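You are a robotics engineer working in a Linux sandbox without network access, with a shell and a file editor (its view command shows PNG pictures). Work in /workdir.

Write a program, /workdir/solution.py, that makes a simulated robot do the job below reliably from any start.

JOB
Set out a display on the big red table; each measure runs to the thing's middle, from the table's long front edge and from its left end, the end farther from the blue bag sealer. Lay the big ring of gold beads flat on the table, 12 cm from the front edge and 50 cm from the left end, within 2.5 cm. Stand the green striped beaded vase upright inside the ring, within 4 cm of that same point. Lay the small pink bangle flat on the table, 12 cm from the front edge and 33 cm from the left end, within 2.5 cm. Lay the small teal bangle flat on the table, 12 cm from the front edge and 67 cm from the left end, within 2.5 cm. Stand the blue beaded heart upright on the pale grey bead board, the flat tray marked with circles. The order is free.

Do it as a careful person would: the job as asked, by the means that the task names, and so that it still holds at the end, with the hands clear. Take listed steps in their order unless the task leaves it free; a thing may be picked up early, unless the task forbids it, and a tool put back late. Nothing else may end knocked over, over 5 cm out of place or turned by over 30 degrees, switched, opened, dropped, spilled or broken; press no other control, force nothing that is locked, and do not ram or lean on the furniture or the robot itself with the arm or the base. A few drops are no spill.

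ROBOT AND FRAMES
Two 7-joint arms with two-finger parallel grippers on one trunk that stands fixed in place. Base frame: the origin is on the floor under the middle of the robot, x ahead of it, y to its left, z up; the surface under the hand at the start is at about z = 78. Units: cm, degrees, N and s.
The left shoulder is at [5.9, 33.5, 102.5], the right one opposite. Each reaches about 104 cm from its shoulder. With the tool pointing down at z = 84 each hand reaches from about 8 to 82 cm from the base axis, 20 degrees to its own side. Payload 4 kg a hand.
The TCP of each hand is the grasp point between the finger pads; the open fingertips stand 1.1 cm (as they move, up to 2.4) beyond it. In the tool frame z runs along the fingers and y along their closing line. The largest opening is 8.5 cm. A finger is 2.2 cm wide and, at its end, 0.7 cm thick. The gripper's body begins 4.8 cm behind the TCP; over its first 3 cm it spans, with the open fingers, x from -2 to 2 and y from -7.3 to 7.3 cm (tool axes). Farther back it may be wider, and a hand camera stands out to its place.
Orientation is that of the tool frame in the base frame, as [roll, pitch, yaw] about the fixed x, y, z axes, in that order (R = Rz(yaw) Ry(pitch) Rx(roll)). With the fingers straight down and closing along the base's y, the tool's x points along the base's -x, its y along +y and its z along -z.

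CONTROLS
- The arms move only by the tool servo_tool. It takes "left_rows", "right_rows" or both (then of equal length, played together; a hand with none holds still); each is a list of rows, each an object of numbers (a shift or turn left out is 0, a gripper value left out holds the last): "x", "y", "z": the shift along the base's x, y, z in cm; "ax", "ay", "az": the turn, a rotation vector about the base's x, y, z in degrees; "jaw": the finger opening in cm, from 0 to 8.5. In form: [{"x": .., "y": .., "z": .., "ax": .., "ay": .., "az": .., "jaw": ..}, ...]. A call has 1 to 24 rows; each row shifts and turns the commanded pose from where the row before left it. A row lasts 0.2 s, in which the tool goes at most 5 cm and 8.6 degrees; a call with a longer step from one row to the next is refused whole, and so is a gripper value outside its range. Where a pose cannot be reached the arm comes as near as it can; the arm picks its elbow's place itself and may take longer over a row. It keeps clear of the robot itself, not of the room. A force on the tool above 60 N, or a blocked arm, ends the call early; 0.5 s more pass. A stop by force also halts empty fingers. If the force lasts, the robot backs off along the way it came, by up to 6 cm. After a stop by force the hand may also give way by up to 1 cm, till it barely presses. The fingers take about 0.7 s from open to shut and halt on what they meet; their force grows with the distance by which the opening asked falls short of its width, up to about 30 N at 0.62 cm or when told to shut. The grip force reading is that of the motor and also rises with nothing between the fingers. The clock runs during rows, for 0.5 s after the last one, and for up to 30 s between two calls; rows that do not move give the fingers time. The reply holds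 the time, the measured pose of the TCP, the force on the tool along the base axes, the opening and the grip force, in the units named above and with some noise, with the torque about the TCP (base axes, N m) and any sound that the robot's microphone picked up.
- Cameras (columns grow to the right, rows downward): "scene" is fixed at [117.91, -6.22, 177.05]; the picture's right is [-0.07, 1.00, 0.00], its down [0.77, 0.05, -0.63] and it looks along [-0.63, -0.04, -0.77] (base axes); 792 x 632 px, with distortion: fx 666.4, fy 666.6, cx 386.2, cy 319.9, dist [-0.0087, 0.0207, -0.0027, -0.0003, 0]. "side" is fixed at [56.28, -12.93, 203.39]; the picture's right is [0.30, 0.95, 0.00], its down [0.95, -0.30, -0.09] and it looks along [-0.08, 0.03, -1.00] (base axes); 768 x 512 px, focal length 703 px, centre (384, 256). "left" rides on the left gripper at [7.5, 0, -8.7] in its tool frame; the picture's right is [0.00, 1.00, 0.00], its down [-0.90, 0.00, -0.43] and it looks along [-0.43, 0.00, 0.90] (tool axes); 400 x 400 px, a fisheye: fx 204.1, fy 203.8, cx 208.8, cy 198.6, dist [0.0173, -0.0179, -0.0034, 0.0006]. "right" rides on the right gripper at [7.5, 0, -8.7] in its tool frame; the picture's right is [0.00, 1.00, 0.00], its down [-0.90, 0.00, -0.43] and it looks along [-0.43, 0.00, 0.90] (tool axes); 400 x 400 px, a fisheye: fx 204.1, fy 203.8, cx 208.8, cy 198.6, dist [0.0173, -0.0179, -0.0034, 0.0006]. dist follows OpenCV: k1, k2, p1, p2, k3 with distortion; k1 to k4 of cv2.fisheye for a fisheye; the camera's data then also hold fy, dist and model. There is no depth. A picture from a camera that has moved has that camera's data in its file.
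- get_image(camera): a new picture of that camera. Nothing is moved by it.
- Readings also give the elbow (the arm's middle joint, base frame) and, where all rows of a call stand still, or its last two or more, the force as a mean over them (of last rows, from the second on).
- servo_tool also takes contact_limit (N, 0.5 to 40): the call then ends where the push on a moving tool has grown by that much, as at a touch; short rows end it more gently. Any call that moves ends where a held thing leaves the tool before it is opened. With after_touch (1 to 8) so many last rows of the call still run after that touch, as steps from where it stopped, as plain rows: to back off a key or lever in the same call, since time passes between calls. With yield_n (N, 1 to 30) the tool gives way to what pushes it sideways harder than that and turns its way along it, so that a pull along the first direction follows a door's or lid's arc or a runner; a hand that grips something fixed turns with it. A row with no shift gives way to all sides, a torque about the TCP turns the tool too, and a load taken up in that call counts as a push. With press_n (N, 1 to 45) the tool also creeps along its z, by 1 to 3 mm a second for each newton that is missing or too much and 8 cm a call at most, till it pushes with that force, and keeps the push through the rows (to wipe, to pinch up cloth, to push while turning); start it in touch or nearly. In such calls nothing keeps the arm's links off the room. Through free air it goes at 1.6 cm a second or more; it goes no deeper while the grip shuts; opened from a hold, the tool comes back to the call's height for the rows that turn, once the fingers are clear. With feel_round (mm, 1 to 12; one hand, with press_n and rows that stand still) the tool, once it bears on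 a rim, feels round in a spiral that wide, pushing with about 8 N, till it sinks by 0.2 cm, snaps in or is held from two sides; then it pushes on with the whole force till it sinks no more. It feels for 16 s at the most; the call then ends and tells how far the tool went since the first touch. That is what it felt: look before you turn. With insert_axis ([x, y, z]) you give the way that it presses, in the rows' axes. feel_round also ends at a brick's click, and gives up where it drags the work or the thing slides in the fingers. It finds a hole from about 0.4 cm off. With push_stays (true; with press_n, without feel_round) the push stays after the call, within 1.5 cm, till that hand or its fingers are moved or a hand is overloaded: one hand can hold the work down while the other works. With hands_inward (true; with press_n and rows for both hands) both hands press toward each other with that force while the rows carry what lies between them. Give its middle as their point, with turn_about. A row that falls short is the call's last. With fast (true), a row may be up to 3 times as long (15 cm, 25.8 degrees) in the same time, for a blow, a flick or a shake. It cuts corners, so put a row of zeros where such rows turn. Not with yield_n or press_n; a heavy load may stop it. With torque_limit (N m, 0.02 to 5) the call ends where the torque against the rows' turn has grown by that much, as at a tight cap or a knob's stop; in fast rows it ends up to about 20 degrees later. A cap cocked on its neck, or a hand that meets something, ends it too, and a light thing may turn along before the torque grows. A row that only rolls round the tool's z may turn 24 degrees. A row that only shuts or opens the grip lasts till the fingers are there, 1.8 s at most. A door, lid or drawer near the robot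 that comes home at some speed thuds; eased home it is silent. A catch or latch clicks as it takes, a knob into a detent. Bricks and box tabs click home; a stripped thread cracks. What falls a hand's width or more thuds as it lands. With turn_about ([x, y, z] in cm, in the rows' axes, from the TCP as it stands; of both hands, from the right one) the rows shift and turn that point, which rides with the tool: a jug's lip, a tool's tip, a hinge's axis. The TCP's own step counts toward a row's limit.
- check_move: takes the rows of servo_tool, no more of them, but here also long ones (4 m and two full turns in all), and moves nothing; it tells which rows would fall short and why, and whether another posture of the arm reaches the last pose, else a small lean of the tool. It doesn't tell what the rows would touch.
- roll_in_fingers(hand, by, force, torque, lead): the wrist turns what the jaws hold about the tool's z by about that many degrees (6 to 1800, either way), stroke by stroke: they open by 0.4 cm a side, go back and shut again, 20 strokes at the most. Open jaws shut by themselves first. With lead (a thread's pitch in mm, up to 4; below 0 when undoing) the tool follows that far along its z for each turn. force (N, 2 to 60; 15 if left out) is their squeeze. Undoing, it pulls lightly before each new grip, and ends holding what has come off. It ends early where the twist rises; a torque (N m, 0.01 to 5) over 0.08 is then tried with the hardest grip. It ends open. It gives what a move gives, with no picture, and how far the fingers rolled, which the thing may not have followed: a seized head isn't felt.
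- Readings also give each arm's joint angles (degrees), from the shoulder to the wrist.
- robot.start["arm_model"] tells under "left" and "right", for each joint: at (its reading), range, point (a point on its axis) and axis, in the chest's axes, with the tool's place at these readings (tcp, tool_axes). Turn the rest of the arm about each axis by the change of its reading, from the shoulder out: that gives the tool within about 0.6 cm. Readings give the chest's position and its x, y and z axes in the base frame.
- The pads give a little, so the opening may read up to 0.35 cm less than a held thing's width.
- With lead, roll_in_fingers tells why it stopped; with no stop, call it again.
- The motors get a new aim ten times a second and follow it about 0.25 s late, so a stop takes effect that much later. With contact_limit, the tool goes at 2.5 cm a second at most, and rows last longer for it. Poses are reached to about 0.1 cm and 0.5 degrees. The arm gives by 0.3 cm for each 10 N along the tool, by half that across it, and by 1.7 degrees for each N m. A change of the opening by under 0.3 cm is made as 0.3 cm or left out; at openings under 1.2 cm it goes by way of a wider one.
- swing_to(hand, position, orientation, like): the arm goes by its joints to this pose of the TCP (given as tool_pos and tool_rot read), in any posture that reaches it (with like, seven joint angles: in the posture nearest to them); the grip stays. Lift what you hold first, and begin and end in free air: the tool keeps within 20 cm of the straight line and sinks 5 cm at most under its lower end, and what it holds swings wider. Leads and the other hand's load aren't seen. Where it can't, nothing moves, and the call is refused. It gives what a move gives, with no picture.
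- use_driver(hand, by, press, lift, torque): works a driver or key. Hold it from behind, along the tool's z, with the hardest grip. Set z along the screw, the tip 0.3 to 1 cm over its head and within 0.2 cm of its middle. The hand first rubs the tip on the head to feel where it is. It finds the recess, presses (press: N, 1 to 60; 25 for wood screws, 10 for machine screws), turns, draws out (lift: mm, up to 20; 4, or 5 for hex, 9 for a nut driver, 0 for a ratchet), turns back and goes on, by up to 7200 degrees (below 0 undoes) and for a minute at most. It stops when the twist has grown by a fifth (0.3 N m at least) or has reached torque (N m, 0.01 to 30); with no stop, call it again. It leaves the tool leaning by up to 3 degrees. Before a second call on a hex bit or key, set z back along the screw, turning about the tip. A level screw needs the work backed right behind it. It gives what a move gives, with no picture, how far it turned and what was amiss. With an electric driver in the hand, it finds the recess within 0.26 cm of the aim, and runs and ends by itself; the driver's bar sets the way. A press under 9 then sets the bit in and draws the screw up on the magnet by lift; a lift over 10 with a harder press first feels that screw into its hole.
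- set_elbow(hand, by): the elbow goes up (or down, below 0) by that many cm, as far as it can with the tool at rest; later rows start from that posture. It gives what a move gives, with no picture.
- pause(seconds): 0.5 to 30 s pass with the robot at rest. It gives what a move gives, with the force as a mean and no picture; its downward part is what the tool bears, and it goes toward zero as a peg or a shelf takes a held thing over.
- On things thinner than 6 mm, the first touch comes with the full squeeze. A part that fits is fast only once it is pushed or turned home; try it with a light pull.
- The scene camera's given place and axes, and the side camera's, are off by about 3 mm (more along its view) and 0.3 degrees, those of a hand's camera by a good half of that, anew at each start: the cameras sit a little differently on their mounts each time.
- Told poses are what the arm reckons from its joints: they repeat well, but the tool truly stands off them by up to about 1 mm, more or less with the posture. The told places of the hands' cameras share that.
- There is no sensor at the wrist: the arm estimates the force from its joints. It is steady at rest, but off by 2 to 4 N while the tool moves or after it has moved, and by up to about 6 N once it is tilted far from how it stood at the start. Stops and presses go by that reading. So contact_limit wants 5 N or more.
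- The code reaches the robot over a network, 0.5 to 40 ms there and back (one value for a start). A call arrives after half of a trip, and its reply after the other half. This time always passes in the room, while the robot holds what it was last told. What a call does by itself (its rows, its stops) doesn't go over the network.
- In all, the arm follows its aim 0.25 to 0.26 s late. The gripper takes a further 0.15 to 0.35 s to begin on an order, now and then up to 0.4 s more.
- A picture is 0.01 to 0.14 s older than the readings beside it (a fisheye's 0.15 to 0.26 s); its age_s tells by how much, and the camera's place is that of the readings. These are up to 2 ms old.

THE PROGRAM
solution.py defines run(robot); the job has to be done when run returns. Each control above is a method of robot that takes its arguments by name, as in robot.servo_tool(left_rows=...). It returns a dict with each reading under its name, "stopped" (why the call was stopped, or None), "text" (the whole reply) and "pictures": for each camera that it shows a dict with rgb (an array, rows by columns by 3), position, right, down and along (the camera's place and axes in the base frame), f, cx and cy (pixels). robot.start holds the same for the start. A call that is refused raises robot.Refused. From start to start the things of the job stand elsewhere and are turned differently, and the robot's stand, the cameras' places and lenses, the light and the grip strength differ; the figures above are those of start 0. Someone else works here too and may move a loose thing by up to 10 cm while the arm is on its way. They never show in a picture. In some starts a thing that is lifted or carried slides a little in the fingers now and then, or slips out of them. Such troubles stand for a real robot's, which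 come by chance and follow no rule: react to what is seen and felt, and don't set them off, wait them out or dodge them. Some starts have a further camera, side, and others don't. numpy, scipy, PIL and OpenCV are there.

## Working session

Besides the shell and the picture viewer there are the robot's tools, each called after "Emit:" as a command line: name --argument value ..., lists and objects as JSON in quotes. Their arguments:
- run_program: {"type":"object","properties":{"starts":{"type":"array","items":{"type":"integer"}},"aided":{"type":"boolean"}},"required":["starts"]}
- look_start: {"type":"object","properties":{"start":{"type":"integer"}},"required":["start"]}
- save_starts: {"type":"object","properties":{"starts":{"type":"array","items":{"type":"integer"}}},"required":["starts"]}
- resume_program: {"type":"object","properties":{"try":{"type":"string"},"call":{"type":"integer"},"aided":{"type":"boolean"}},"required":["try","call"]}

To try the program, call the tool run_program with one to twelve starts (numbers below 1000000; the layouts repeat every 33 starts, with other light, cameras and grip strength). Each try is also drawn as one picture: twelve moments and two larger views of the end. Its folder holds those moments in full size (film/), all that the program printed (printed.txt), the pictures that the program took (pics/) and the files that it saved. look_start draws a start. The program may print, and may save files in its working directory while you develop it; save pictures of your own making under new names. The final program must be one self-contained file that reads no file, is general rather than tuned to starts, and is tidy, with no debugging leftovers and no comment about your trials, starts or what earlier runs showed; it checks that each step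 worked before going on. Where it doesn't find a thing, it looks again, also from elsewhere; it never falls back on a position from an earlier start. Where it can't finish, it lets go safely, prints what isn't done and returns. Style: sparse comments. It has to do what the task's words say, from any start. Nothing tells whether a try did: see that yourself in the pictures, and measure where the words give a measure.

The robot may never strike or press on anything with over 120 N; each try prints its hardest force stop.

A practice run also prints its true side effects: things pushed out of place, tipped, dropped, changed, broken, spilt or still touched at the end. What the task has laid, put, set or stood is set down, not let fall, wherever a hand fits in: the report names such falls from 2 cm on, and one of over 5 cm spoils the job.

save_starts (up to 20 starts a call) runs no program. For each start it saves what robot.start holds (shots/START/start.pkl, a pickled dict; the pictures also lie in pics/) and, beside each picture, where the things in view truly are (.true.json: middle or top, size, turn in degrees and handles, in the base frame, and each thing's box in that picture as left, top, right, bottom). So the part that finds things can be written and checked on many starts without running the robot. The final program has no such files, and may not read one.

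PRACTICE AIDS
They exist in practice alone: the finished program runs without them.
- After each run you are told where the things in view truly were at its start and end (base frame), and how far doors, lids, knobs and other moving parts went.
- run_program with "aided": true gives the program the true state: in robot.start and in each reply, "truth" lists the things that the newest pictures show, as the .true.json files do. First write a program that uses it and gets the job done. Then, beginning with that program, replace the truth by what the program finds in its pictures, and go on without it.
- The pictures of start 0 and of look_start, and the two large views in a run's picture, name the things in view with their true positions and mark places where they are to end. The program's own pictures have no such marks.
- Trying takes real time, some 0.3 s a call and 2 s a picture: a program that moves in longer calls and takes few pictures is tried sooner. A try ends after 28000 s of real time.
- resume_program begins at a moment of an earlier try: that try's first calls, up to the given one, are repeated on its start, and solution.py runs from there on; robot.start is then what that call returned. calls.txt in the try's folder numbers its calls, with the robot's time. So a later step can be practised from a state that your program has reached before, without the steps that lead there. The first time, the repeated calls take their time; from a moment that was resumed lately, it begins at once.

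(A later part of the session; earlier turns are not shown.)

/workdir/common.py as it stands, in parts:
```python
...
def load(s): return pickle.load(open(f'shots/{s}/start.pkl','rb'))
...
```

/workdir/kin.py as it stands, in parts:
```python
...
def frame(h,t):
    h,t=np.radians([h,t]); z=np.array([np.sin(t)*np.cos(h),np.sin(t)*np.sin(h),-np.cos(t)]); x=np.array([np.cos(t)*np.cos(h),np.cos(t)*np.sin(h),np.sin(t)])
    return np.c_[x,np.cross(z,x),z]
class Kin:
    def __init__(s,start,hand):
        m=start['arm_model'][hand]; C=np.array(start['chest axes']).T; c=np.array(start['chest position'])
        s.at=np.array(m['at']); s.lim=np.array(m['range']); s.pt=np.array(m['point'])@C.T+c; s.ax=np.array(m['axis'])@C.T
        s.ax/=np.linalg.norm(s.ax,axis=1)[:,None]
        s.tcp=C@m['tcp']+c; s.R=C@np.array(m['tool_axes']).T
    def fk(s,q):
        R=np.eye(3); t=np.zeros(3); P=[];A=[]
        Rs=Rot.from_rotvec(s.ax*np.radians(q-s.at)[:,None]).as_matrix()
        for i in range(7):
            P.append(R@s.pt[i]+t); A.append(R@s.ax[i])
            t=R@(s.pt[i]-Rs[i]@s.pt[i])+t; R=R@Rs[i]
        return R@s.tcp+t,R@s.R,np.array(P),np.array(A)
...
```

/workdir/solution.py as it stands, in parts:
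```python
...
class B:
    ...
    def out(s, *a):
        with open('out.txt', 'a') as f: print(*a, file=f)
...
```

View /workdir/v/a.png

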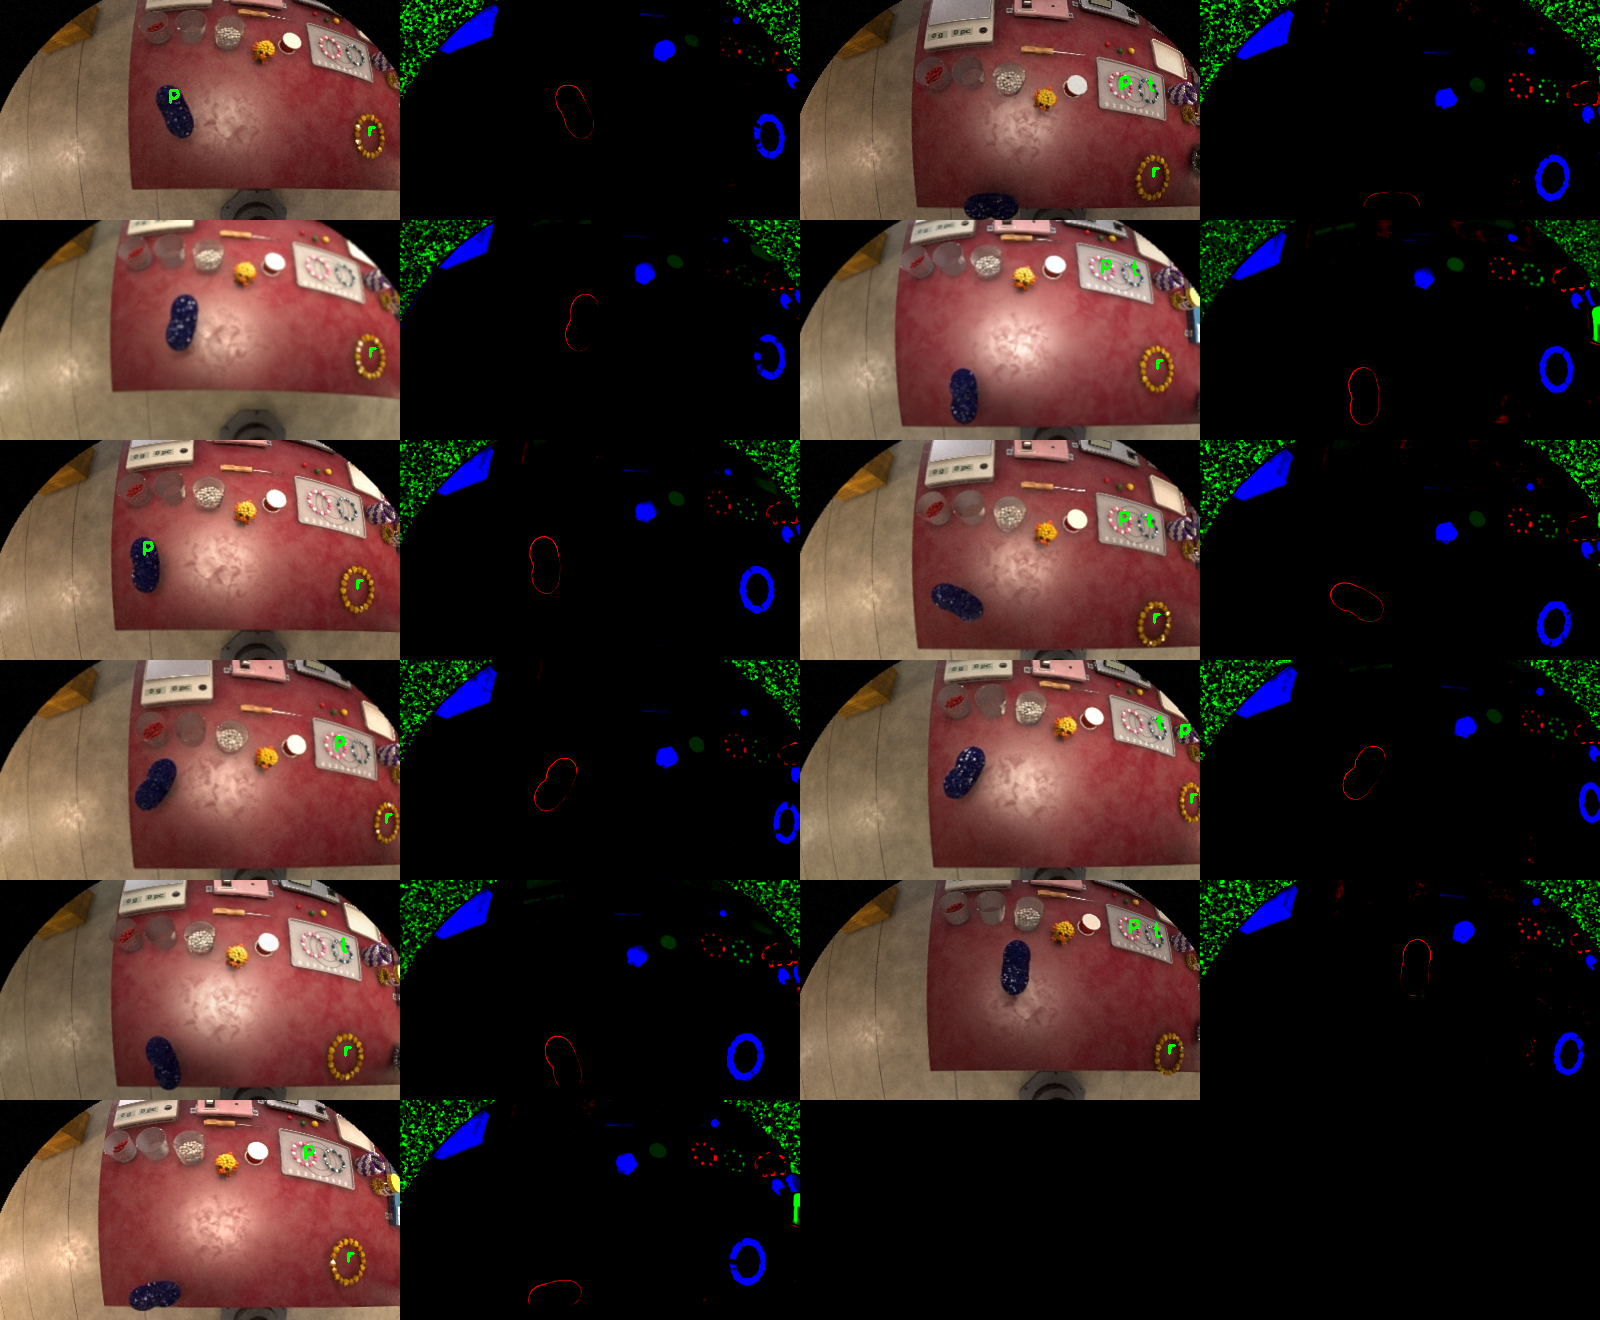

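```bash
cd /workdir && cp -r src src_old && cat > src/a_head.py <<'E'
"""Sets out the bead display: ring, bangles, heart and vase, each looked at before and after it is moved.

Lengths are in cm and angles in degrees. A hand's pose is (x, y, z, heading, tilt): the tool leans
from straight down by tilt towards heading, with its camera on the upper side.
"""
import copy
import itertools
import warnings
from collections import Counter, namedtuple

import cv2
import numpy as np
from scipy import ndimage
from scipy.spatial import Delaunay, cKDTree
from scipy.spatial.transform import Rotation

TABLE_Z = 78.0
FROM_FRONT = 12.0
FROM_LEFT = {'ring': 50.0, 'pink': 33.0, 'teal': 67.0}
TASKS = {'ring': 'lay the gold ring', 'pink': 'lay the pink bangle', 'teal': 'lay the teal bangle',
         'heart': 'stand the heart on the board', 'vase': 'stand the vase in the ring'}

SHOULDER = np.array([5.9, 33.5, 102.5])
UPPER_ARM, FOREARM, HAND = 42.1, 31.4, 31.0
CEILING = 121.0
OPEN = 8.5
FAST, STEADY, SLOW = 4.5, 2.2, 0.8  # cm a row
UP = np.array([0.0, 0.0, 1.0])

Place = namedtuple('Place', 'at axes')


class Trouble(Exception):
    """A step did not work; the job looks again and tries anew."""


def turn(axis, degrees):
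    return Rotation.from_euler(axis, degrees, degrees=True).as_matrix()


def direction(heading):
    return np.array([np.cos(np.radians(heading)), np.sin(np.radians(heading)), 0.0])


def heading_of(vector):
    return np.degrees(np.arctan2(vector[1], vector[0]))


def wrap(angle):
    return (angle + 180) % 360 - 180


def gap(a, b):
    return np.hypot(a[0] - b[0], a[1] - b[1])


def ramp(values, low, high):
    return np.clip((values - low) / (high - low), 0, 1)


def ellipse(rx, ry, z, count=24):
    a = np.linspace(0, 2 * np.pi, count, endpoint=False)
    return np.c_[rx * np.cos(a), ry * np.sin(a), np.full(count, z)]


def box(xs, ys, zs):
    return np.array(list(itertools.product(xs, ys, zs)), float)


def placed(points, place):
    return points @ place.axes.T + place.at


def within(place, frame):
    return Place((place.at - frame.at) @ frame.axes, frame.axes.T @ place.axes)


def upright(place):
    return place.axes[2, 2] > 0.9


def tool_axes(pose):
    """The tool's axes as columns, for one pose or for rows of poses."""
    h, t = np.radians(pose[..., 3]), np.radians(pose[..., 4])
    x = np.stack([np.cos(t) * np.cos(h), np.cos(t) * np.sin(h), np.sin(t)], -1)
    z = np.stack([np.sin(t) * np.cos(h), np.sin(t) * np.sin(h), -np.cos(t)], -1)
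    return np.stack([x, np.cross(z, x), z], -1)


def tool_place(pose):
    return Place(pose[:3], tool_axes(pose))


def shifted(pose, shift):
    return pose + np.r_[shift, 0, 0]


def fingertip(opening):
    """How far the fingertips stand beyond the TCP; they swing on 5.7 cm links."""
    return np.sqrt(5.7 ** 2 - (opening / 2 - 0.6) ** 2) - 3.3


def ball_ring(radius, z, size, count):
    return np.c_[ellipse(radius, radius, z, count), np.full(count, size)]


def placed_balls(balls, place):
    return np.c_[placed(balls[:, :3], place), balls[:, 3]]


def surface(balls, margin=0.0):
    """Points on each of the balls, which are rows of (x, y, z, radius)."""
    return balls[:, None, :3] + (balls[:, None, 3:] + margin) * BALL[::3]


BALL = np.vstack([ellipse(np.cos(e), np.cos(e), np.sin(e), 25) for e in np.radians(np.arange(-82.5, 90, 15))])
BOARD_HALF = np.array([12.0, 7.5])
BOARD_FLOOR, BOARD_RIM = 0.5, 1.2

Hoop = namedtuple('Hoop', 'radius bead colour')
HOOPS = {'ring': Hoop(6.0, 2.0, 'gold'), 'pink': Hoop(3.4, 1.2, 'pink'), 'teal': Hoop(3.4, 1.2, 'teal')}

HEART = [BALL * (3.46, 2.68, 3.33) + (side * 2.5, 0, 7.68) for side in (-1, 1)]
HEART.append(np.vstack([ellipse(1.43, 0.69, 0.0), ellipse(5.63, 2.73, 5.7)]))
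VASE = [np.vstack([ellipse(r, r, z) for r, z in profile]) for profile in (
    [(5.0, 3.5), (5.8, 6.0), (6.2, 12.0), (5.7, 18.0), (5.2, 20.3), (4.2, 22.4)], [(4.2, 27.2), (6.05, 29.2), (5.7, 30.0)])]

# parts: convex pieces in the thing's colour; weave: the widest break in that colour; lying: its place when fallen
Solid = namedtuple('Solid', 'parts colour middle weave lying')
SOLIDS = {'heart': Solid(HEART, 'blue', 6.5, 1.0, Place(np.array([0, 0, 0.7]), turn('x', 80))),
          'vase': Solid(VASE, 'green', 15.0, 2.6, Place(np.array([0, 0, 6.5]), turn('x', 90)))}

# balls: its bulk; width: where it is gripped; jaw: the opening that clears it; lift: how high it is carried
Body = namedtuple('Body', 'balls width jaw lift')
BODIES = {name: Body(ball_ring(hoop.radius, hoop.bead / 2, hoop.bead / 2, 16), hoop.bead, hoop.bead + 2.2, 3.0)
          for name, hoop in HOOPS.items()}
BODIES['heart'] = Body(np.array([(-2.5, 0, 7.6, 3.4), (2.5, 0, 7.6, 3.4), (0, 0, 4.4, 3.1), (0, 0, 1.6, 1.6)]), 5.3, OPEN, 2.5)
BODIES['vase'] = Body(np.vstack([ball_ring(2.1, 1.5, 1.5, 6), ball_ring(5.3, 29.2, 1.5, 12),
                                 [(0, 0, 7.5, 6.3), (0, 0, 12, 6.8), (0, 0, 17, 6.3), (0, 0, 24, 3.8)]]), 7.0, OPEN, 3.5)


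E
cat > src/b_vision.py <<'E'
class View:
    """One picture with its camera, and how much each pixel looks like each colour."""

    def __init__(self, picture):
        self.picture = picture
        self.at = np.array(picture['position'], float)
        self.axes = np.array([picture['right'], picture['down'], picture['along']], float)
        self.focal = np.array([picture['f'], picture.get('fy', picture['f'])])
        self.centre = np.array([picture['cx'], picture['cy']])
        self.fisheye = picture.get('model') == 'fisheye'
        rgb = cv2.GaussianBlur(picture['rgb'].astype(np.float32), (0, 0), 0.7)
        self.size = np.array(rgb.shape[1::-1])
        self.free = np.ones(rgb.shape[:2], np.float32)
        if self.fisheye:
            v, u = (np.indices(rgb.shape[:2]) - self.centre[::-1, None, None]) / self.focal[0]
            self.free *= (np.hypot(u, v) < 1.04) & (v < 0.58)
        log = np.log(rgb + 3)
        red, blue = log[..., 0] - log[..., 1] - 0.12, log[..., 2] - log[..., 1] + 0.08
        lit = ramp(rgb.max(2) / np.median(rgb.max(2)[self.free > 0]), 0.3, 0.6)
        blue_fringe = cv2.dilate(ramp(blue - np.maximum(red, 0), 0.05, 0.2), np.ones((7, 7)))
        self.colours = {
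            'gold': ramp(-blue, 0.35, 0.9) * ramp(red, -0.2, 0.0) * ramp(-red, -0.95, -0.7),
            'pink': ramp(blue - 0.2 * red, 0.03, 0.15) * ramp(red, 0.15, 0.4) * lit * (1 - blue_fringe),
            'teal': ramp(-red, 0.08, 0.35) * ramp(blue, -0.3, -0.1) * ramp(-blue, -0.5, -0.3),
            'blue': ramp(blue - np.maximum(red, 0), 0.15, 0.45) * ramp(red, -0.55, -0.35),
            'green': ramp(-red, 0.0, 0.35) * ramp(-blue, 0.1, 0.45),
            'grey': ramp(-np.abs(red), -0.17, -0.09) * ramp(-np.abs(blue), -0.17, -0.09) * lit,
            'table': ramp(red, 0.1, 0.24) * ramp(-np.abs(blue - 0.1 * red), -0.3, -0.18)}

    def project(self, points):
        x, y, z = np.moveaxis((points - self.at) @ self.axes.T, -1, 0)
        k = self.picture.get('dist')
        if self.fisheye:
            radius = np.hypot(x, y) + 1e-9
            t = np.minimum(np.arctan2(radius, z), 1.4)
            scale = t * (1 + k[0] * t ** 2 + k[1] * t ** 4 + k[2] * t ** 6 + k[3] * t ** 8) / radius
            u, v = x * scale, y * scale
        else:
            u, v = (np.clip(a / np.maximum(z, 1e-3), -1.5, 1.5) for a in (x, y))
            if k is not None:
                r2 = u * u + v * v
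                scale = 1 + k[0] * r2 + k[1] * r2 ** 2 + k[4] * r2 ** 3
                u, v = (u * scale + 2 * k[2] * u * v + k[3] * (r2 + 2 * u * u),
                        v * scale + 2 * k[3] * u * v + k[2] * (r2 + 2 * v * v))
        return np.stack([u, v], -1) * self.focal + self.centre

    def rough_ray(self, pixel):
        uv = (np.asarray(pixel) - self.centre) / self.focal
        radius = np.hypot(*uv) + 1e-9
        return np.r_[uv, radius / np.tan(radius) if self.fisheye else 1.0] @ self.axes

    def read(self, points, *colours):
        """For a 2-D array of points: whether each is in sight, then its share of each colour."""
        pixels = self.project(points).astype(np.float32)
        images = [self.free] + [self.colours[c] * self.free for c in colours]
        return [cv2.remap(image, pixels, None, cv2.INTER_LINEAR) for image in images]

    def outline(self, parts, window=None):
        """The soft silhouette of convex parts, within a window (left, top, right, bottom)."""
        window = np.r_[0, 0, self.size] if window is None else window
        width, height = window[2:] - window[:2]
        fine = 4 if max(width, height) < 160 else 2
        canvas = np.zeros((height * fine, width * fine), np.uint8)
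        for part in parts:
            if ((part - self.at) @ self.axes[2]).max() > 0:
                corners = (self.project(part) - window[:2] + 0.5) * fine - 0.5
                hull = cv2.convexHull(corners.astype(np.float32))
                cv2.fillConvexPoly(canvas, np.round(hull * 16).astype(np.int32), 255, cv2.LINE_8, 4)
        small = cv2.resize(canvas, (width, height), interpolation=cv2.INTER_AREA)
        return cv2.GaussianBlur(small.astype(np.float32) / 255, (0, 0), 1.0)

    def without(self, parts):
        """The same view with whatever these convex parts cover taken out of sight."""
        view = copy.copy(self)
        view.free = self.free * (self.outline(parts) < 0.02)
        return view


def level_grid(near, reach, step, z):
    """Points on a level plane: round a known place, or else over all that the arms can reach."""
    low, high = ((25, -90), (115, 75)) if near is None else (near[:2] - reach, near[:2] + reach)
    x, y = np.meshgrid(np.arange(low[0], high[0], step), np.arange(low[1], high[1], step), indexing='ij')
    return np.stack([x, y, np.full(x.shape, z)], -1)


def kernel_points(reach, step):
    span = np.arange(-round(reach / step), round(reach / step) + 1) * step
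    return np.stack(np.meshgrid(span, span, indexing='ij'), -1)


def local_mean(values, seen, kernel):
    """The mean of the seen values under the kernel at each cell, and the share that is seen."""
    kernel = (kernel / kernel.sum()).astype(np.float32)
    share = cv2.filter2D(seen, -1, kernel, borderType=cv2.BORDER_CONSTANT)
    return cv2.filter2D(values, -1, kernel, borderType=cv2.BORDER_CONSTANT) / np.maximum(share, 0.05), share


def largest_patch(mask):
    labels, count = ndimage.label(mask)
    return labels == 1 + np.argmax(np.bincount(labels.ravel())[1:]) if count else mask


def find_corner(views):
    """The table's front left corner, with x into the table and y along its front edge, or None."""
    step, front, left = 0.2, [], []
    grid = level_grid(np.array([50.0, 25.0]), np.array([32.0, 60.0]), step, TABLE_Z)
    for view in views:
        seen, red = view.read(grid, 'table')
        top = largest_patch(cv2.GaussianBlur(red, (0, 0), 1.0) > 0.5)
        sure = top & ndimage.binary_erosion(seen > 0.99, iterations=5)
        i, j = top.argmax(0), np.arange(top.shape[1])
        front.append(grid[i, j][sure[i, j]] - (step / 2, 0, 0))
        i, j = np.arange(top.shape[0]), top.shape[1] - 1 - top[:, ::-1].argmax(1)
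        left.append(grid[i, j][sure[i, j]] + (0, step / 2, 0))
    front, left = np.vstack(front), np.vstack(left)
    if not len(front) or not len(left):
        return None

    def edge(points, normal):
        offsets = np.sort(points @ normal)
        counts = np.searchsorted(offsets, offsets + 0.5) - np.arange(len(offsets))
        first = counts.argmax()
        return counts[first] * step, offsets[first:first + counts[first]].mean()

    yaws = np.arange(-25, 25, 0.1)
    lengths = np.array([edge(front, direction(yaw))[0] + edge(left, direction(yaw + 90))[0] for yaw in yaws])
    yaw = yaws[lengths > 0.98 * lengths.max()].mean()
    (front_length, depth), (left_length, across) = edge(front, direction(yaw)), edge(left, direction(yaw + 90))
    if front_length < 25 or left_length < 12:
        return None
    return Place(depth * direction(yaw) + across * direction(yaw + 90) + TABLE_Z * UP, turn('z', yaw))


def find_board(view, near=None):
    """The bead board as a grey rectangle of its size with red table round it, or None."""
    step = 0.5
    grid = level_grid(None if near is None else near.at, 28.0, step, TABLE_Z + BOARD_RIM)
    seen, grey, red = view.read(grid, 'grey', 'table')
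    offsets, best = kernel_points(17.0, step), (0.62, None)
    for yaw in range(0, 180, 5):
        outside = (np.abs(offsets @ turn('z', yaw)[:2, :2]) - BOARD_HALF).max(-1)
        inner, inner_seen = local_mean(grey - 2 * red, seen, (outside < 0) * np.where(outside > -1.5, 3.0, 1.0))
        outer, outer_seen = local_mean(red - grey, seen, (outside > 0) & (outside < 1.5))
        score = np.where((inner_seen > 0.5) & (outer_seen > 0.6), (2 * inner + outer) / 3, 0)
        cell = np.unravel_index(score.argmax(), score.shape)
        if score[cell] > best[0]:
            best = score[cell], Place(np.r_[grid[cell][:2], TABLE_Z], turn('z', yaw))
    return best[1]


def find_hoop(view, hoop, floor, near=None):
    """A ring or bangle that lies flat, or None; floor gives the height of what lies under a point."""
    step = hoop.bead / 6
    if near is None:
        grid = level_grid(None, None, step, TABLE_Z + hoop.bead / 2)
    else:
        grid = level_grid(near.at, 22.0, step, floor(near.at) + hoop.bead / 2)
    seen, colour = view.read(grid, hoop.colour)
    off = np.abs(np.linalg.norm(kernel_points(hoop.radius + 1.5 * hoop.bead, step), axis=-1) - hoop.radius) / hoop.bead
    beads, share = local_mean(colour, seen, off < 0.35)
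    score = np.where(share > 0.35, beads - 2 * local_mean(colour, seen, (off > 0.9) & (off < 1.5))[0], 0)
    at = grid[np.unravel_index(score.argmax(), score.shape)].copy()
    if score.max() < 0.15:
        return None
    spokes = ellipse(1, 1, 0, 120)
    offsets = np.linspace(-0.9, 0.9, 19) * hoop.bead
    for _ in range(6):
        at[2] = floor(at) + hoop.bead / 2
        seen, colour = view.read(at + spokes[:, None] * (hoop.radius + offsets)[:, None], hoop.colour)
        whole = seen[:, 3:-3].min(1) > 0.9
        weight = colour.sum(1) * whole
        normal = spokes[:, :2].T @ (spokes[:, :2] * weight[:, None]) + np.eye(2)
        at[:2] += np.linalg.solve(normal, spokes[:, :2].T @ (colour @ offsets * whole))
    sectors = whole.reshape(8, -1).mean(1) > 0.7
    beaded = (colour[:, 5:-5].max(1) * whole).reshape(8, -1).mean(1)[sectors] > 0.12
    if beaded.sum() < 3 or beaded.mean() < 0.7:
        return None
    return Place(np.r_[at[:2], floor(at)], np.eye(3))


def fit_outline(views, solid, place_of, count):
    """Fits count numbers, from which place_of makes a place, to the thing's colour. Gives the place and the overlap."""
    x, steps = np.zeros(count), np.eye(count)
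    scales, shown = [], []
    for view in views:
        scales.append(view.focal[0] / np.linalg.norm(placed(solid.middle * UP, place_of(x)) - view.at))
        disc = cv2.getStructuringElement(cv2.MORPH_ELLIPSE, (int(min(solid.weave * scales[-1], 31)) | 1,) * 2)
        closed = cv2.morphologyEx(view.colours[solid.colour] * view.free, cv2.MORPH_CLOSE, disc)
        shown.append(np.maximum(closed, ndimage.binary_erosion(ndimage.binary_fill_holes(closed > 0.5))))

    def drawn(view, values, window):
        place = place_of(values)
        return view.outline([placed(part, place) for part in solid.parts], window).ravel()

    for step in (0.8, 0.8, 0.5, 0.4, 0.3, 0.2, 0.15, 0.15, 0.15):
        normal, pull, common, either = 0.02 * steps, np.zeros(count), 0.0, 1.0
        for view, scale, target in zip(views, scales, shown):
            pixels = view.project(placed(np.vstack(solid.parts), place_of(x)))
            window = np.clip([pixels.min(0) - 2.5 * scale, pixels.max(0) + 2.5 * scale], 0, view.size).astype(int).ravel()
            if (window[2:] - window[:2]).min() < 6:
                continue
            area = np.s_[window[1]:window[3], window[0]:window[2]]
            weight = view.free[area].ravel() / scale
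            model, target = drawn(view, x, window) * weight, target[area].ravel() * weight
            slope = np.array([drawn(view, x + step * d, window) - drawn(view, x - step * d, window) for d in steps])
            slope *= weight / (2 * step)
            normal, pull = normal + slope @ slope.T, pull + slope @ (target - model)
            common, either = common + np.minimum(model, target).sum(), either + np.maximum(model, target).sum()
        x += np.clip(np.linalg.solve(normal, pull), -2, 2)
    return place_of(x), common / either


def fit_resting(view, solid, rest, middle, yaw, floor):
    """Fits where a thing rests, upright or fallen as rest says, from a guess at its middle and its yaw."""
    round_from_above = solid.parts is VASE and upright(rest)

    def place_of(x):
        axes = turn('z', yaw + (0 if round_from_above else 12 * x[2])) @ rest.axes
        at = np.r_[middle[:2] + x[:2] - solid.middle * axes[:2, 2], 0]
        return Place(at + (floor(middle) + rest.at[2]) * UP, axes)
    return fit_outline([view], solid, place_of, 2 if round_from_above else 3)


def fit_held(views, solid, tool, held):
    """Fits where a thing sits in the tool's frame after sliding and turning between the pads."""
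    def in_hand(x):
        spin = turn('y', 8 * x[2])
        return Place(spin @ held.at + (x[0], x[3], x[1]), spin @ held.axes)

    def place_of(x):
        return Place(placed(in_hand(x).at, tool), tool.axes @ in_hand(x).axes)
    place, overlap = fit_outline(views, solid, place_of, 4)
    return within(place, tool), overlap


def find_solid(view, solid, floor, near=None):
    """The heart or the vase, upright or fallen, or None."""
    standing = Place(np.zeros(3), np.eye(3))
    patches, _ = ndimage.label(ndimage.binary_closing(view.colours[solid.colour] * view.free > 0.5, iterations=4))
    sizes = np.bincount(patches.ravel())[1:]
    spots = [np.argwhere(patches == 1 + i).mean(0)[::-1] for i in np.argsort(-sizes)[:4] if sizes[i] > 60]

    def guesses(heights):
        for spot, height in itertools.product(spots, heights):
            ray = view.rough_ray(spot)
            middle = view.at + ray * (TABLE_Z + height - view.at[2]) / min(ray[2], -1e-3)
            if 25 < middle[0] < 95 and -85 < middle[1] < 70 and (near is None or gap(middle, near.at) < 35):
                yield middle

    yaws, heights = ((0,), [solid.middle, 28.0]) if solid.parts is VASE else ((0, 60, 120), [solid.middle])
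    trials = [(standing, middle, yaw) for middle in guesses(heights) for yaw in yaws]
    trials += [(solid.lying, middle, yaw) for middle in guesses([5.0]) for yaw in range(0, 360, 60)]
    if near is not None:
        rest = standing if upright(near) else solid.lying
        trials.insert(0, (rest, placed(solid.middle * UP, near), heading_of(near.axes[:, 0])))
    best = 0.6, None
    for rest, middle, yaw in trials:
        place, overlap = fit_resting(view, solid, rest, middle, yaw, floor)
        seen = view.read(placed(np.vstack(solid.parts), place)[None])[0].mean()
        if overlap > best[0] + 0.02 and (seen > 0.45 if upright(rest) else seen > 0.7 and overlap > 0.75):
            best = overlap, place
        if best[0] > 0.9:
            break
    return best[1]


def find_clutter(views, solids, hoops, board):
    """Points above the table through which no picture shows bare table, board or hoop."""
    flat = level_grid(None, None, 1.0, TABLE_Z)
    top = flat[largest_patch(sum(view.read(flat, 'table')[1] for view in views) > 0.9)]
    if len(top) < 100:
        return np.zeros((0, 3))
    extent = Delaunay(top[cv2.convexHull(top[:, :2].astype(np.float32), returnPoints=False)[:, 0], :2])
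    points = flat.reshape(-1, 3) + np.arange(1.5, 13.0, 1.5)[:, None, None] * UP
    looks, bare = np.zeros((2,) + points.shape[:2])
    for view in views:
        view = view.without(solids)
        on_board = view.colours['grey'] * view.outline(board)
        view.colours = {'bare': np.maximum.reduce([view.colours['table'], on_board, view.outline(hoops)])}
        seen, clear = view.read(points, 'bare')
        behind = view.at + (points - view.at) * (TABLE_Z - view.at[2]) / (points[..., 2:] - view.at[2])
        seen = (seen > 0.99) & (extent.find_simplex(behind[..., :2]) >= 0)
        looks += seen
        bare += seen * clear
    return points[(looks >= 2) & (bare < 0.5)]


E
cat > src/c_arm.py <<'E'
def hand_balls(opening):
    half, tip = opening / 2, fingertip(opening)
    balls = [(0, 0, -9.5, 4.0), (0, 0, -14, 4.3), (0, 0, -19, 4.5), (0, 0, -25, 5.0), (0, 0, -31, 5.5),
             (7.5, 0, -10.5, 2.6), (5.0, 0, -13, 3.0)]
    for side in (-1, 1):
        balls += [(0, side * (half + 0.2), tip - 0.6, 0.6), (0, side * (half + 0.5), tip - 2.4, 1.2),
                  (0, side * (half + 1.3), tip - 4.6, 1.8), (0, side * (half / 2 + 3.2), -6.8, 2.2)]
    return np.array(balls)


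def finger_parts(opening):
    half, tip = opening / 2, fingertip(opening)
    parts = [box((-2.0, 2.4), (y, y + 3.0), (-8.5, -5.5)) for y in np.arange(-7.5, 7.5, 3.0)]
    for side in (-1, 1):
        knuckle = box((-1.4, 1.4), side * np.array([half - 0.1, half + 2.6]), (tip - 4.4,))
        parts.append(box((-1.15, 1.15), side * np.array([half - 0.1, half + 0.9]), (tip - 4.4, tip + 0.05)))
        parts.append(np.vstack([knuckle, box((-0.8, 0.8), (side * (half + 1.0),), (tip - 1.6,))]))
        parts.append(np.vstack([knuckle, box((-2.0, 2.0), side * np.array([0.8, 5.0]), (-7.5,))]))
    return parts


class Arm:
    """One arm with its gripper and camera."""

    def __init__(self, robot, side, readings):
        self.robot, self.side, self.readings = robot, side, readings
        self.outward = 1 if side == 'left' else -1
        self.shoulder = SHOULDER * (1, self.outward, 1)
        self.lookout = np.array([46.0, 30.0 * self.outward, 119.0, 0.0, 10.0])
        self.posture = None
        self.load = None

    def opening(self):
        return min(float(self.readings[f'{self.side}_opening']), OPEN)

    def tool(self):
        return Place(np.array(self.readings[f'{self.side}_tool_pos']), turn('xyz', self.readings[f'{self.side}_tool_rot']))

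    def pose(self):
        at, axes = self.tool()
        heading = self.bearing(at) + wrap(heading_of(axes[:, 1]) + 90 - self.bearing(at))
        return np.r_[at, heading, np.degrees(np.arctan2(axes[2, 0], -axes[2, 2]))]

    def bearing(self, point):
        return heading_of(point[:2] - self.shoulder[:2])

    def holds(self, name):
        return -0.2 - 0.15 * BODIES[name].width < self.opening() - BODIES[name].width < 0.8

    def fingers(self):
        return [placed(part, self.tool()) for part in finger_parts(self.opening())]

    def look(self):
        return View(self.robot.get_image(camera=self.side)['pictures'][self.side]).without(self.fingers())

    def spread(self, poses, balls):
        """For rows of poses, with the elbow up: the balls of hand and arm, the wrist's reach and its bend."""
        axes = tool_axes(poses)
        wrist = poses[:, :3] - HAND * axes[..., 2]
        reach = np.linalg.norm(wrist - self.shoulder, axis=1, keepdims=True)
        along = (wrist - self.shoulder) / reach
        above = UP - along * along[:, 2:]
        run = (UPPER_ARM ** 2 - FOREARM ** 2 + reach ** 2) / (2 * reach)
        rise = np.sqrt(np.maximum(UPPER_ARM ** 2 - run ** 2, 0)) / np.linalg.norm(above, axis=1, keepdims=True)
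        elbow = self.shoulder + along * run + above * rise
        bend = np.degrees(np.arccos(np.clip(((wrist - elbow) * axes[..., 2]).sum(1) / FOREARM, -1, 1)))
        limbs = [wrist + (elbow - wrist) * share for share in (0.25, 0.5, 0.75, 1.0)]
        limbs += [elbow + (self.shoulder - elbow) * share for share in (0.25, 0.5)]
        centres = np.concatenate([poses[:, None, :3] + balls[:, :3] @ axes.transpose(0, 2, 1), np.stack(limbs, 1)], 1)
        return centres, np.r_[balls[:, 3], np.full(len(limbs), 6.0)], reach[:, 0], bend

    def rows(self, poses):
        at, axes = self.tool()
        axes = np.concatenate([axes[None], tool_axes(poses)])
        turns = np.degrees(Rotation.from_matrix(axes[1:] @ axes[:-1].transpose(0, 2, 1)).as_rotvec())
        steps = np.c_[np.diff(np.vstack([at, poses[:, :3]]), axis=0), turns]
        return [dict(zip(('x', 'y', 'z', 'ax', 'ay', 'az'), step)) for step in steps.tolist()]

    def play(self, rows, **limits):
        self.readings.update(self.robot.servo_tool(**{f'{self.side}_rows': rows}, **limits))
        return self.readings['stopped']

    def reaches(self, poses):
        return 'fall short' not in self.robot.check_move(**{f'{self.side}_rows': self.rows(np.array(poses))})['text']

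    def move(self, target, speed, feel=False):
        """Goes straight to a pose, easing in and out. With feel it ends at a touch and tells whether it did."""
        start = self.pose()
        length = max(np.linalg.norm((target - start)[:3]), 0.6 * np.linalg.norm((target - start)[3:]))
        count = int(1.5 * length / speed) + 2
        if count > 22:
            return self.move((start + target) / 2, speed, feel) or self.move(target, speed, feel)
        share = np.linspace(0, 1, count + 1)[1:, None]
        rows = self.rows(start + (target - start) * share ** 2 * (3 - 2 * share)) + [{}, {}]
        stopped = self.play(rows, **({'contact_limit': 6.0} if feel else {}))
        if self.load is not None and not self.holds(self.load):
            raise Trouble(f'the {self.load} slipped out of the fingers')
        if stopped and not feel:
            raise Trouble(f'the {self.side} arm was {stopped}')
        if not stopped and np.linalg.norm((self.pose() - target)[:3]) > 1.5:
            raise Trouble(f'the {self.side} arm fell short')
        return bool(stopped)

    def jaw(self, opening):
        self.play([{'jaw': float(opening)}, {}])

    def swing(self, pose, posture):
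        """Changes by the joints to the posture for grips from above ('down') or from the side ('level')."""
        shoulder_turn = -self.bearing(pose[:3] - HAND * tool_axes(pose)[:, 2])
        wrist = {'down': [70, 0, 90, 0], 'level': [110, -88 * self.outward, -90, 12 * self.outward]}[posture]
        with warnings.catch_warnings():
            warnings.simplefilter('ignore')
            angles = Rotation.from_matrix(tool_axes(pose)).as_euler('xyz', degrees=True)
        like = [float(shoulder_turn * self.outward), 10 if posture == 'down' else 30, 0] + wrist
        self.readings.update(self.robot.swing_to(hand=self.side, position=pose[:3].tolist(), orientation=angles.tolist(), like=like))
        if self.readings['stopped']:
            raise Trouble(f"the {self.side} arm was {self.readings['stopped']}")
        self.posture = posture


class Space:
    """The points that an arm and its load keep clear of."""

    def __init__(self, points):
        self.tree = cKDTree(np.vstack([np.zeros((1, 3))] + [p.reshape(-1, 3) for p in points]))

    def rate(self, arm, poses, balls):
        """For rows of poses: how strained and crowded each is, and its least clearance (-inf out of reach)."""
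        centres, radii, reach, bend = arm.spread(poses, balls)
        clearance = np.minimum(self.tree.query(centres, distance_upper_bound=12.0)[0], 12.0) - radii
        wanted = np.minimum(2.0 + radii, 5.0)
        cost = (np.maximum(wanted - clearance, 0) ** 2).sum(1) + np.maximum(reach - 67, 0) + np.maximum(34 - reach, 0)
        return cost, np.where((reach > 26.5) & (reach < 71) & (bend < 110), clearance.min(1), -np.inf)

    def cost(self, arm, poses, balls):
        cost, clearance = self.rate(arm, poses, balls)
        return np.where(clearance > 0, cost, np.inf)

    def routes(self, arm, target, balls, climb, allowed):
        """Clear ways to the target, best first: straight, raised at a price of climb for each cm, or round a side."""
        start = arm.pose()
        least = np.clip(self.rate(arm, np.array([start, target]), balls)[1].min() - 0.3, -3.0, 0.5)
        sideways = direction(heading_of(target - start) + 90)
        options = [(0, [start, target])]
        for rise in (0, 3, 7, 12, 20, 40):
            top = max(start[2], target[2], min(max(start[2], target[2]) + rise, CEILING))
            a, b = (shifted(end, (top - end[2]) * UP) for end in (start, target))
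            vias = [shifted(a + (b - a) * share, aside * sideways)
                    for share in (0.25, 0.5, 0.75) for aside in (-22, -14, -8, -4, 4, 8, 14, 22)]
            options += [(rise, [start, a, b, target])] + [(rise, [start, a, v, b, target]) for v in vias if allowed(v)]
        legs = [np.linalg.norm(np.diff(way, axis=0)[:, :3], axis=1) for _, way in options]
        prices = [leg.sum() + climb * rise + len(leg) for (rise, _), leg in zip(options, legs)]
        found = []
        for i in np.argsort(prices):
            if len(found) >= 4 and prices[i] > min(cost for cost, _ in found):
                break
            way = options[i][1]
            poses = np.vstack([np.linspace(a, b, int(leg / 2) + 4) for a, b, leg in zip(way, way[1:], legs[i])])
            cost, clearance = self.rate(arm, poses, balls)
            if clearance.min() > least:
                found.append((prices[i] + 0.3 * cost.mean() * (legs[i].sum() + 5), i))
        return [[b for a, b in zip(options[i][1], options[i][1][1:]) if np.abs(b - a).max() > 0.01]
                for _, i in sorted(found)[:4]]


E
python - <<'E'
from kin import *; from common import *
s=load(0)
for h in ('left','right'):
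    K=Kin(s,h); print(h,K.ax.round(2).tolist())
    for q in ([0,10,0,70,0,90,0],[20,10,0,70,0,90,0],[-60,30,0,110,88,-90,-12],[-60,30,0,110,-88,-90,12]):
        p,R,_,_=K.fk(np.array(q,float)); print(q,p.round(1),R[:,2].round(2),R[:,0].round(2))
E
```

```text
left [[0.0, 0.0, -1.0], [-0.26, 0.97, 0.0], [0.18, 0.05, 0.98], [0.44, 0.89, -0.12], [0.9, -0.44, 0.06], [0.44, 0.9, 0.0], [-0.0, 0.0, -1.0]]
[0, 10, 0, 70, 0, 90, 0] [ 49.6  32.8 118.9] [ 0.17 -0.   -0.98] [ 0.98 -0.    0.17]
[20, 10, 0, 70, 0, 90, 0] [ 47.   17.9 118.9] [ 0.16 -0.06 -0.98] [ 0.93 -0.34  0.17]
[-60, 30, 0, 110, 88, -90, -12] [ 53.9  53.9 115.5] [ 0.88 -0.48  0.02] [-0.24 -0.4   0.88]
[-60, 30, 0, 110, -88, -90, 12] [  0.4  84.9 115.5] [-0.85  0.52  0.02] [-0.23 -0.41  0.88]
right [[0.0, 0.0, 1.0], [0.54, 0.84, 0.0], [-0.25, 0.16, -0.96], [-0.56, 0.78, 0.28], [-0.81, -0.58, -0.0], [-0.58, 0.81, 0.0], [0.0, 0.0, 1.0]]
[0, 10, 0, 70, 0, 90, 0] [ 49.6 -32.9 118.9] [ 0.17 -0.   -0.98] [ 0.98 -0.    0.17]
[20, 10, 0, 70, 0, 90, 0] [ 47.  -18.  118.9] [ 0.16  0.06 -0.98] [0.93 0.34 0.17]
[-60, 30, 0, 110, 88, -90, -12] [ 53.9 -53.9 115.5] [0.88 0.48 0.02] [-0.24  0.4   0.88]
[-60, 30, 0, 110, -88, -90, 12] [  0.3 -84.9 115.6] [-0.85 -0.52  0.02] [-0.23  0.41  0.88]
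```

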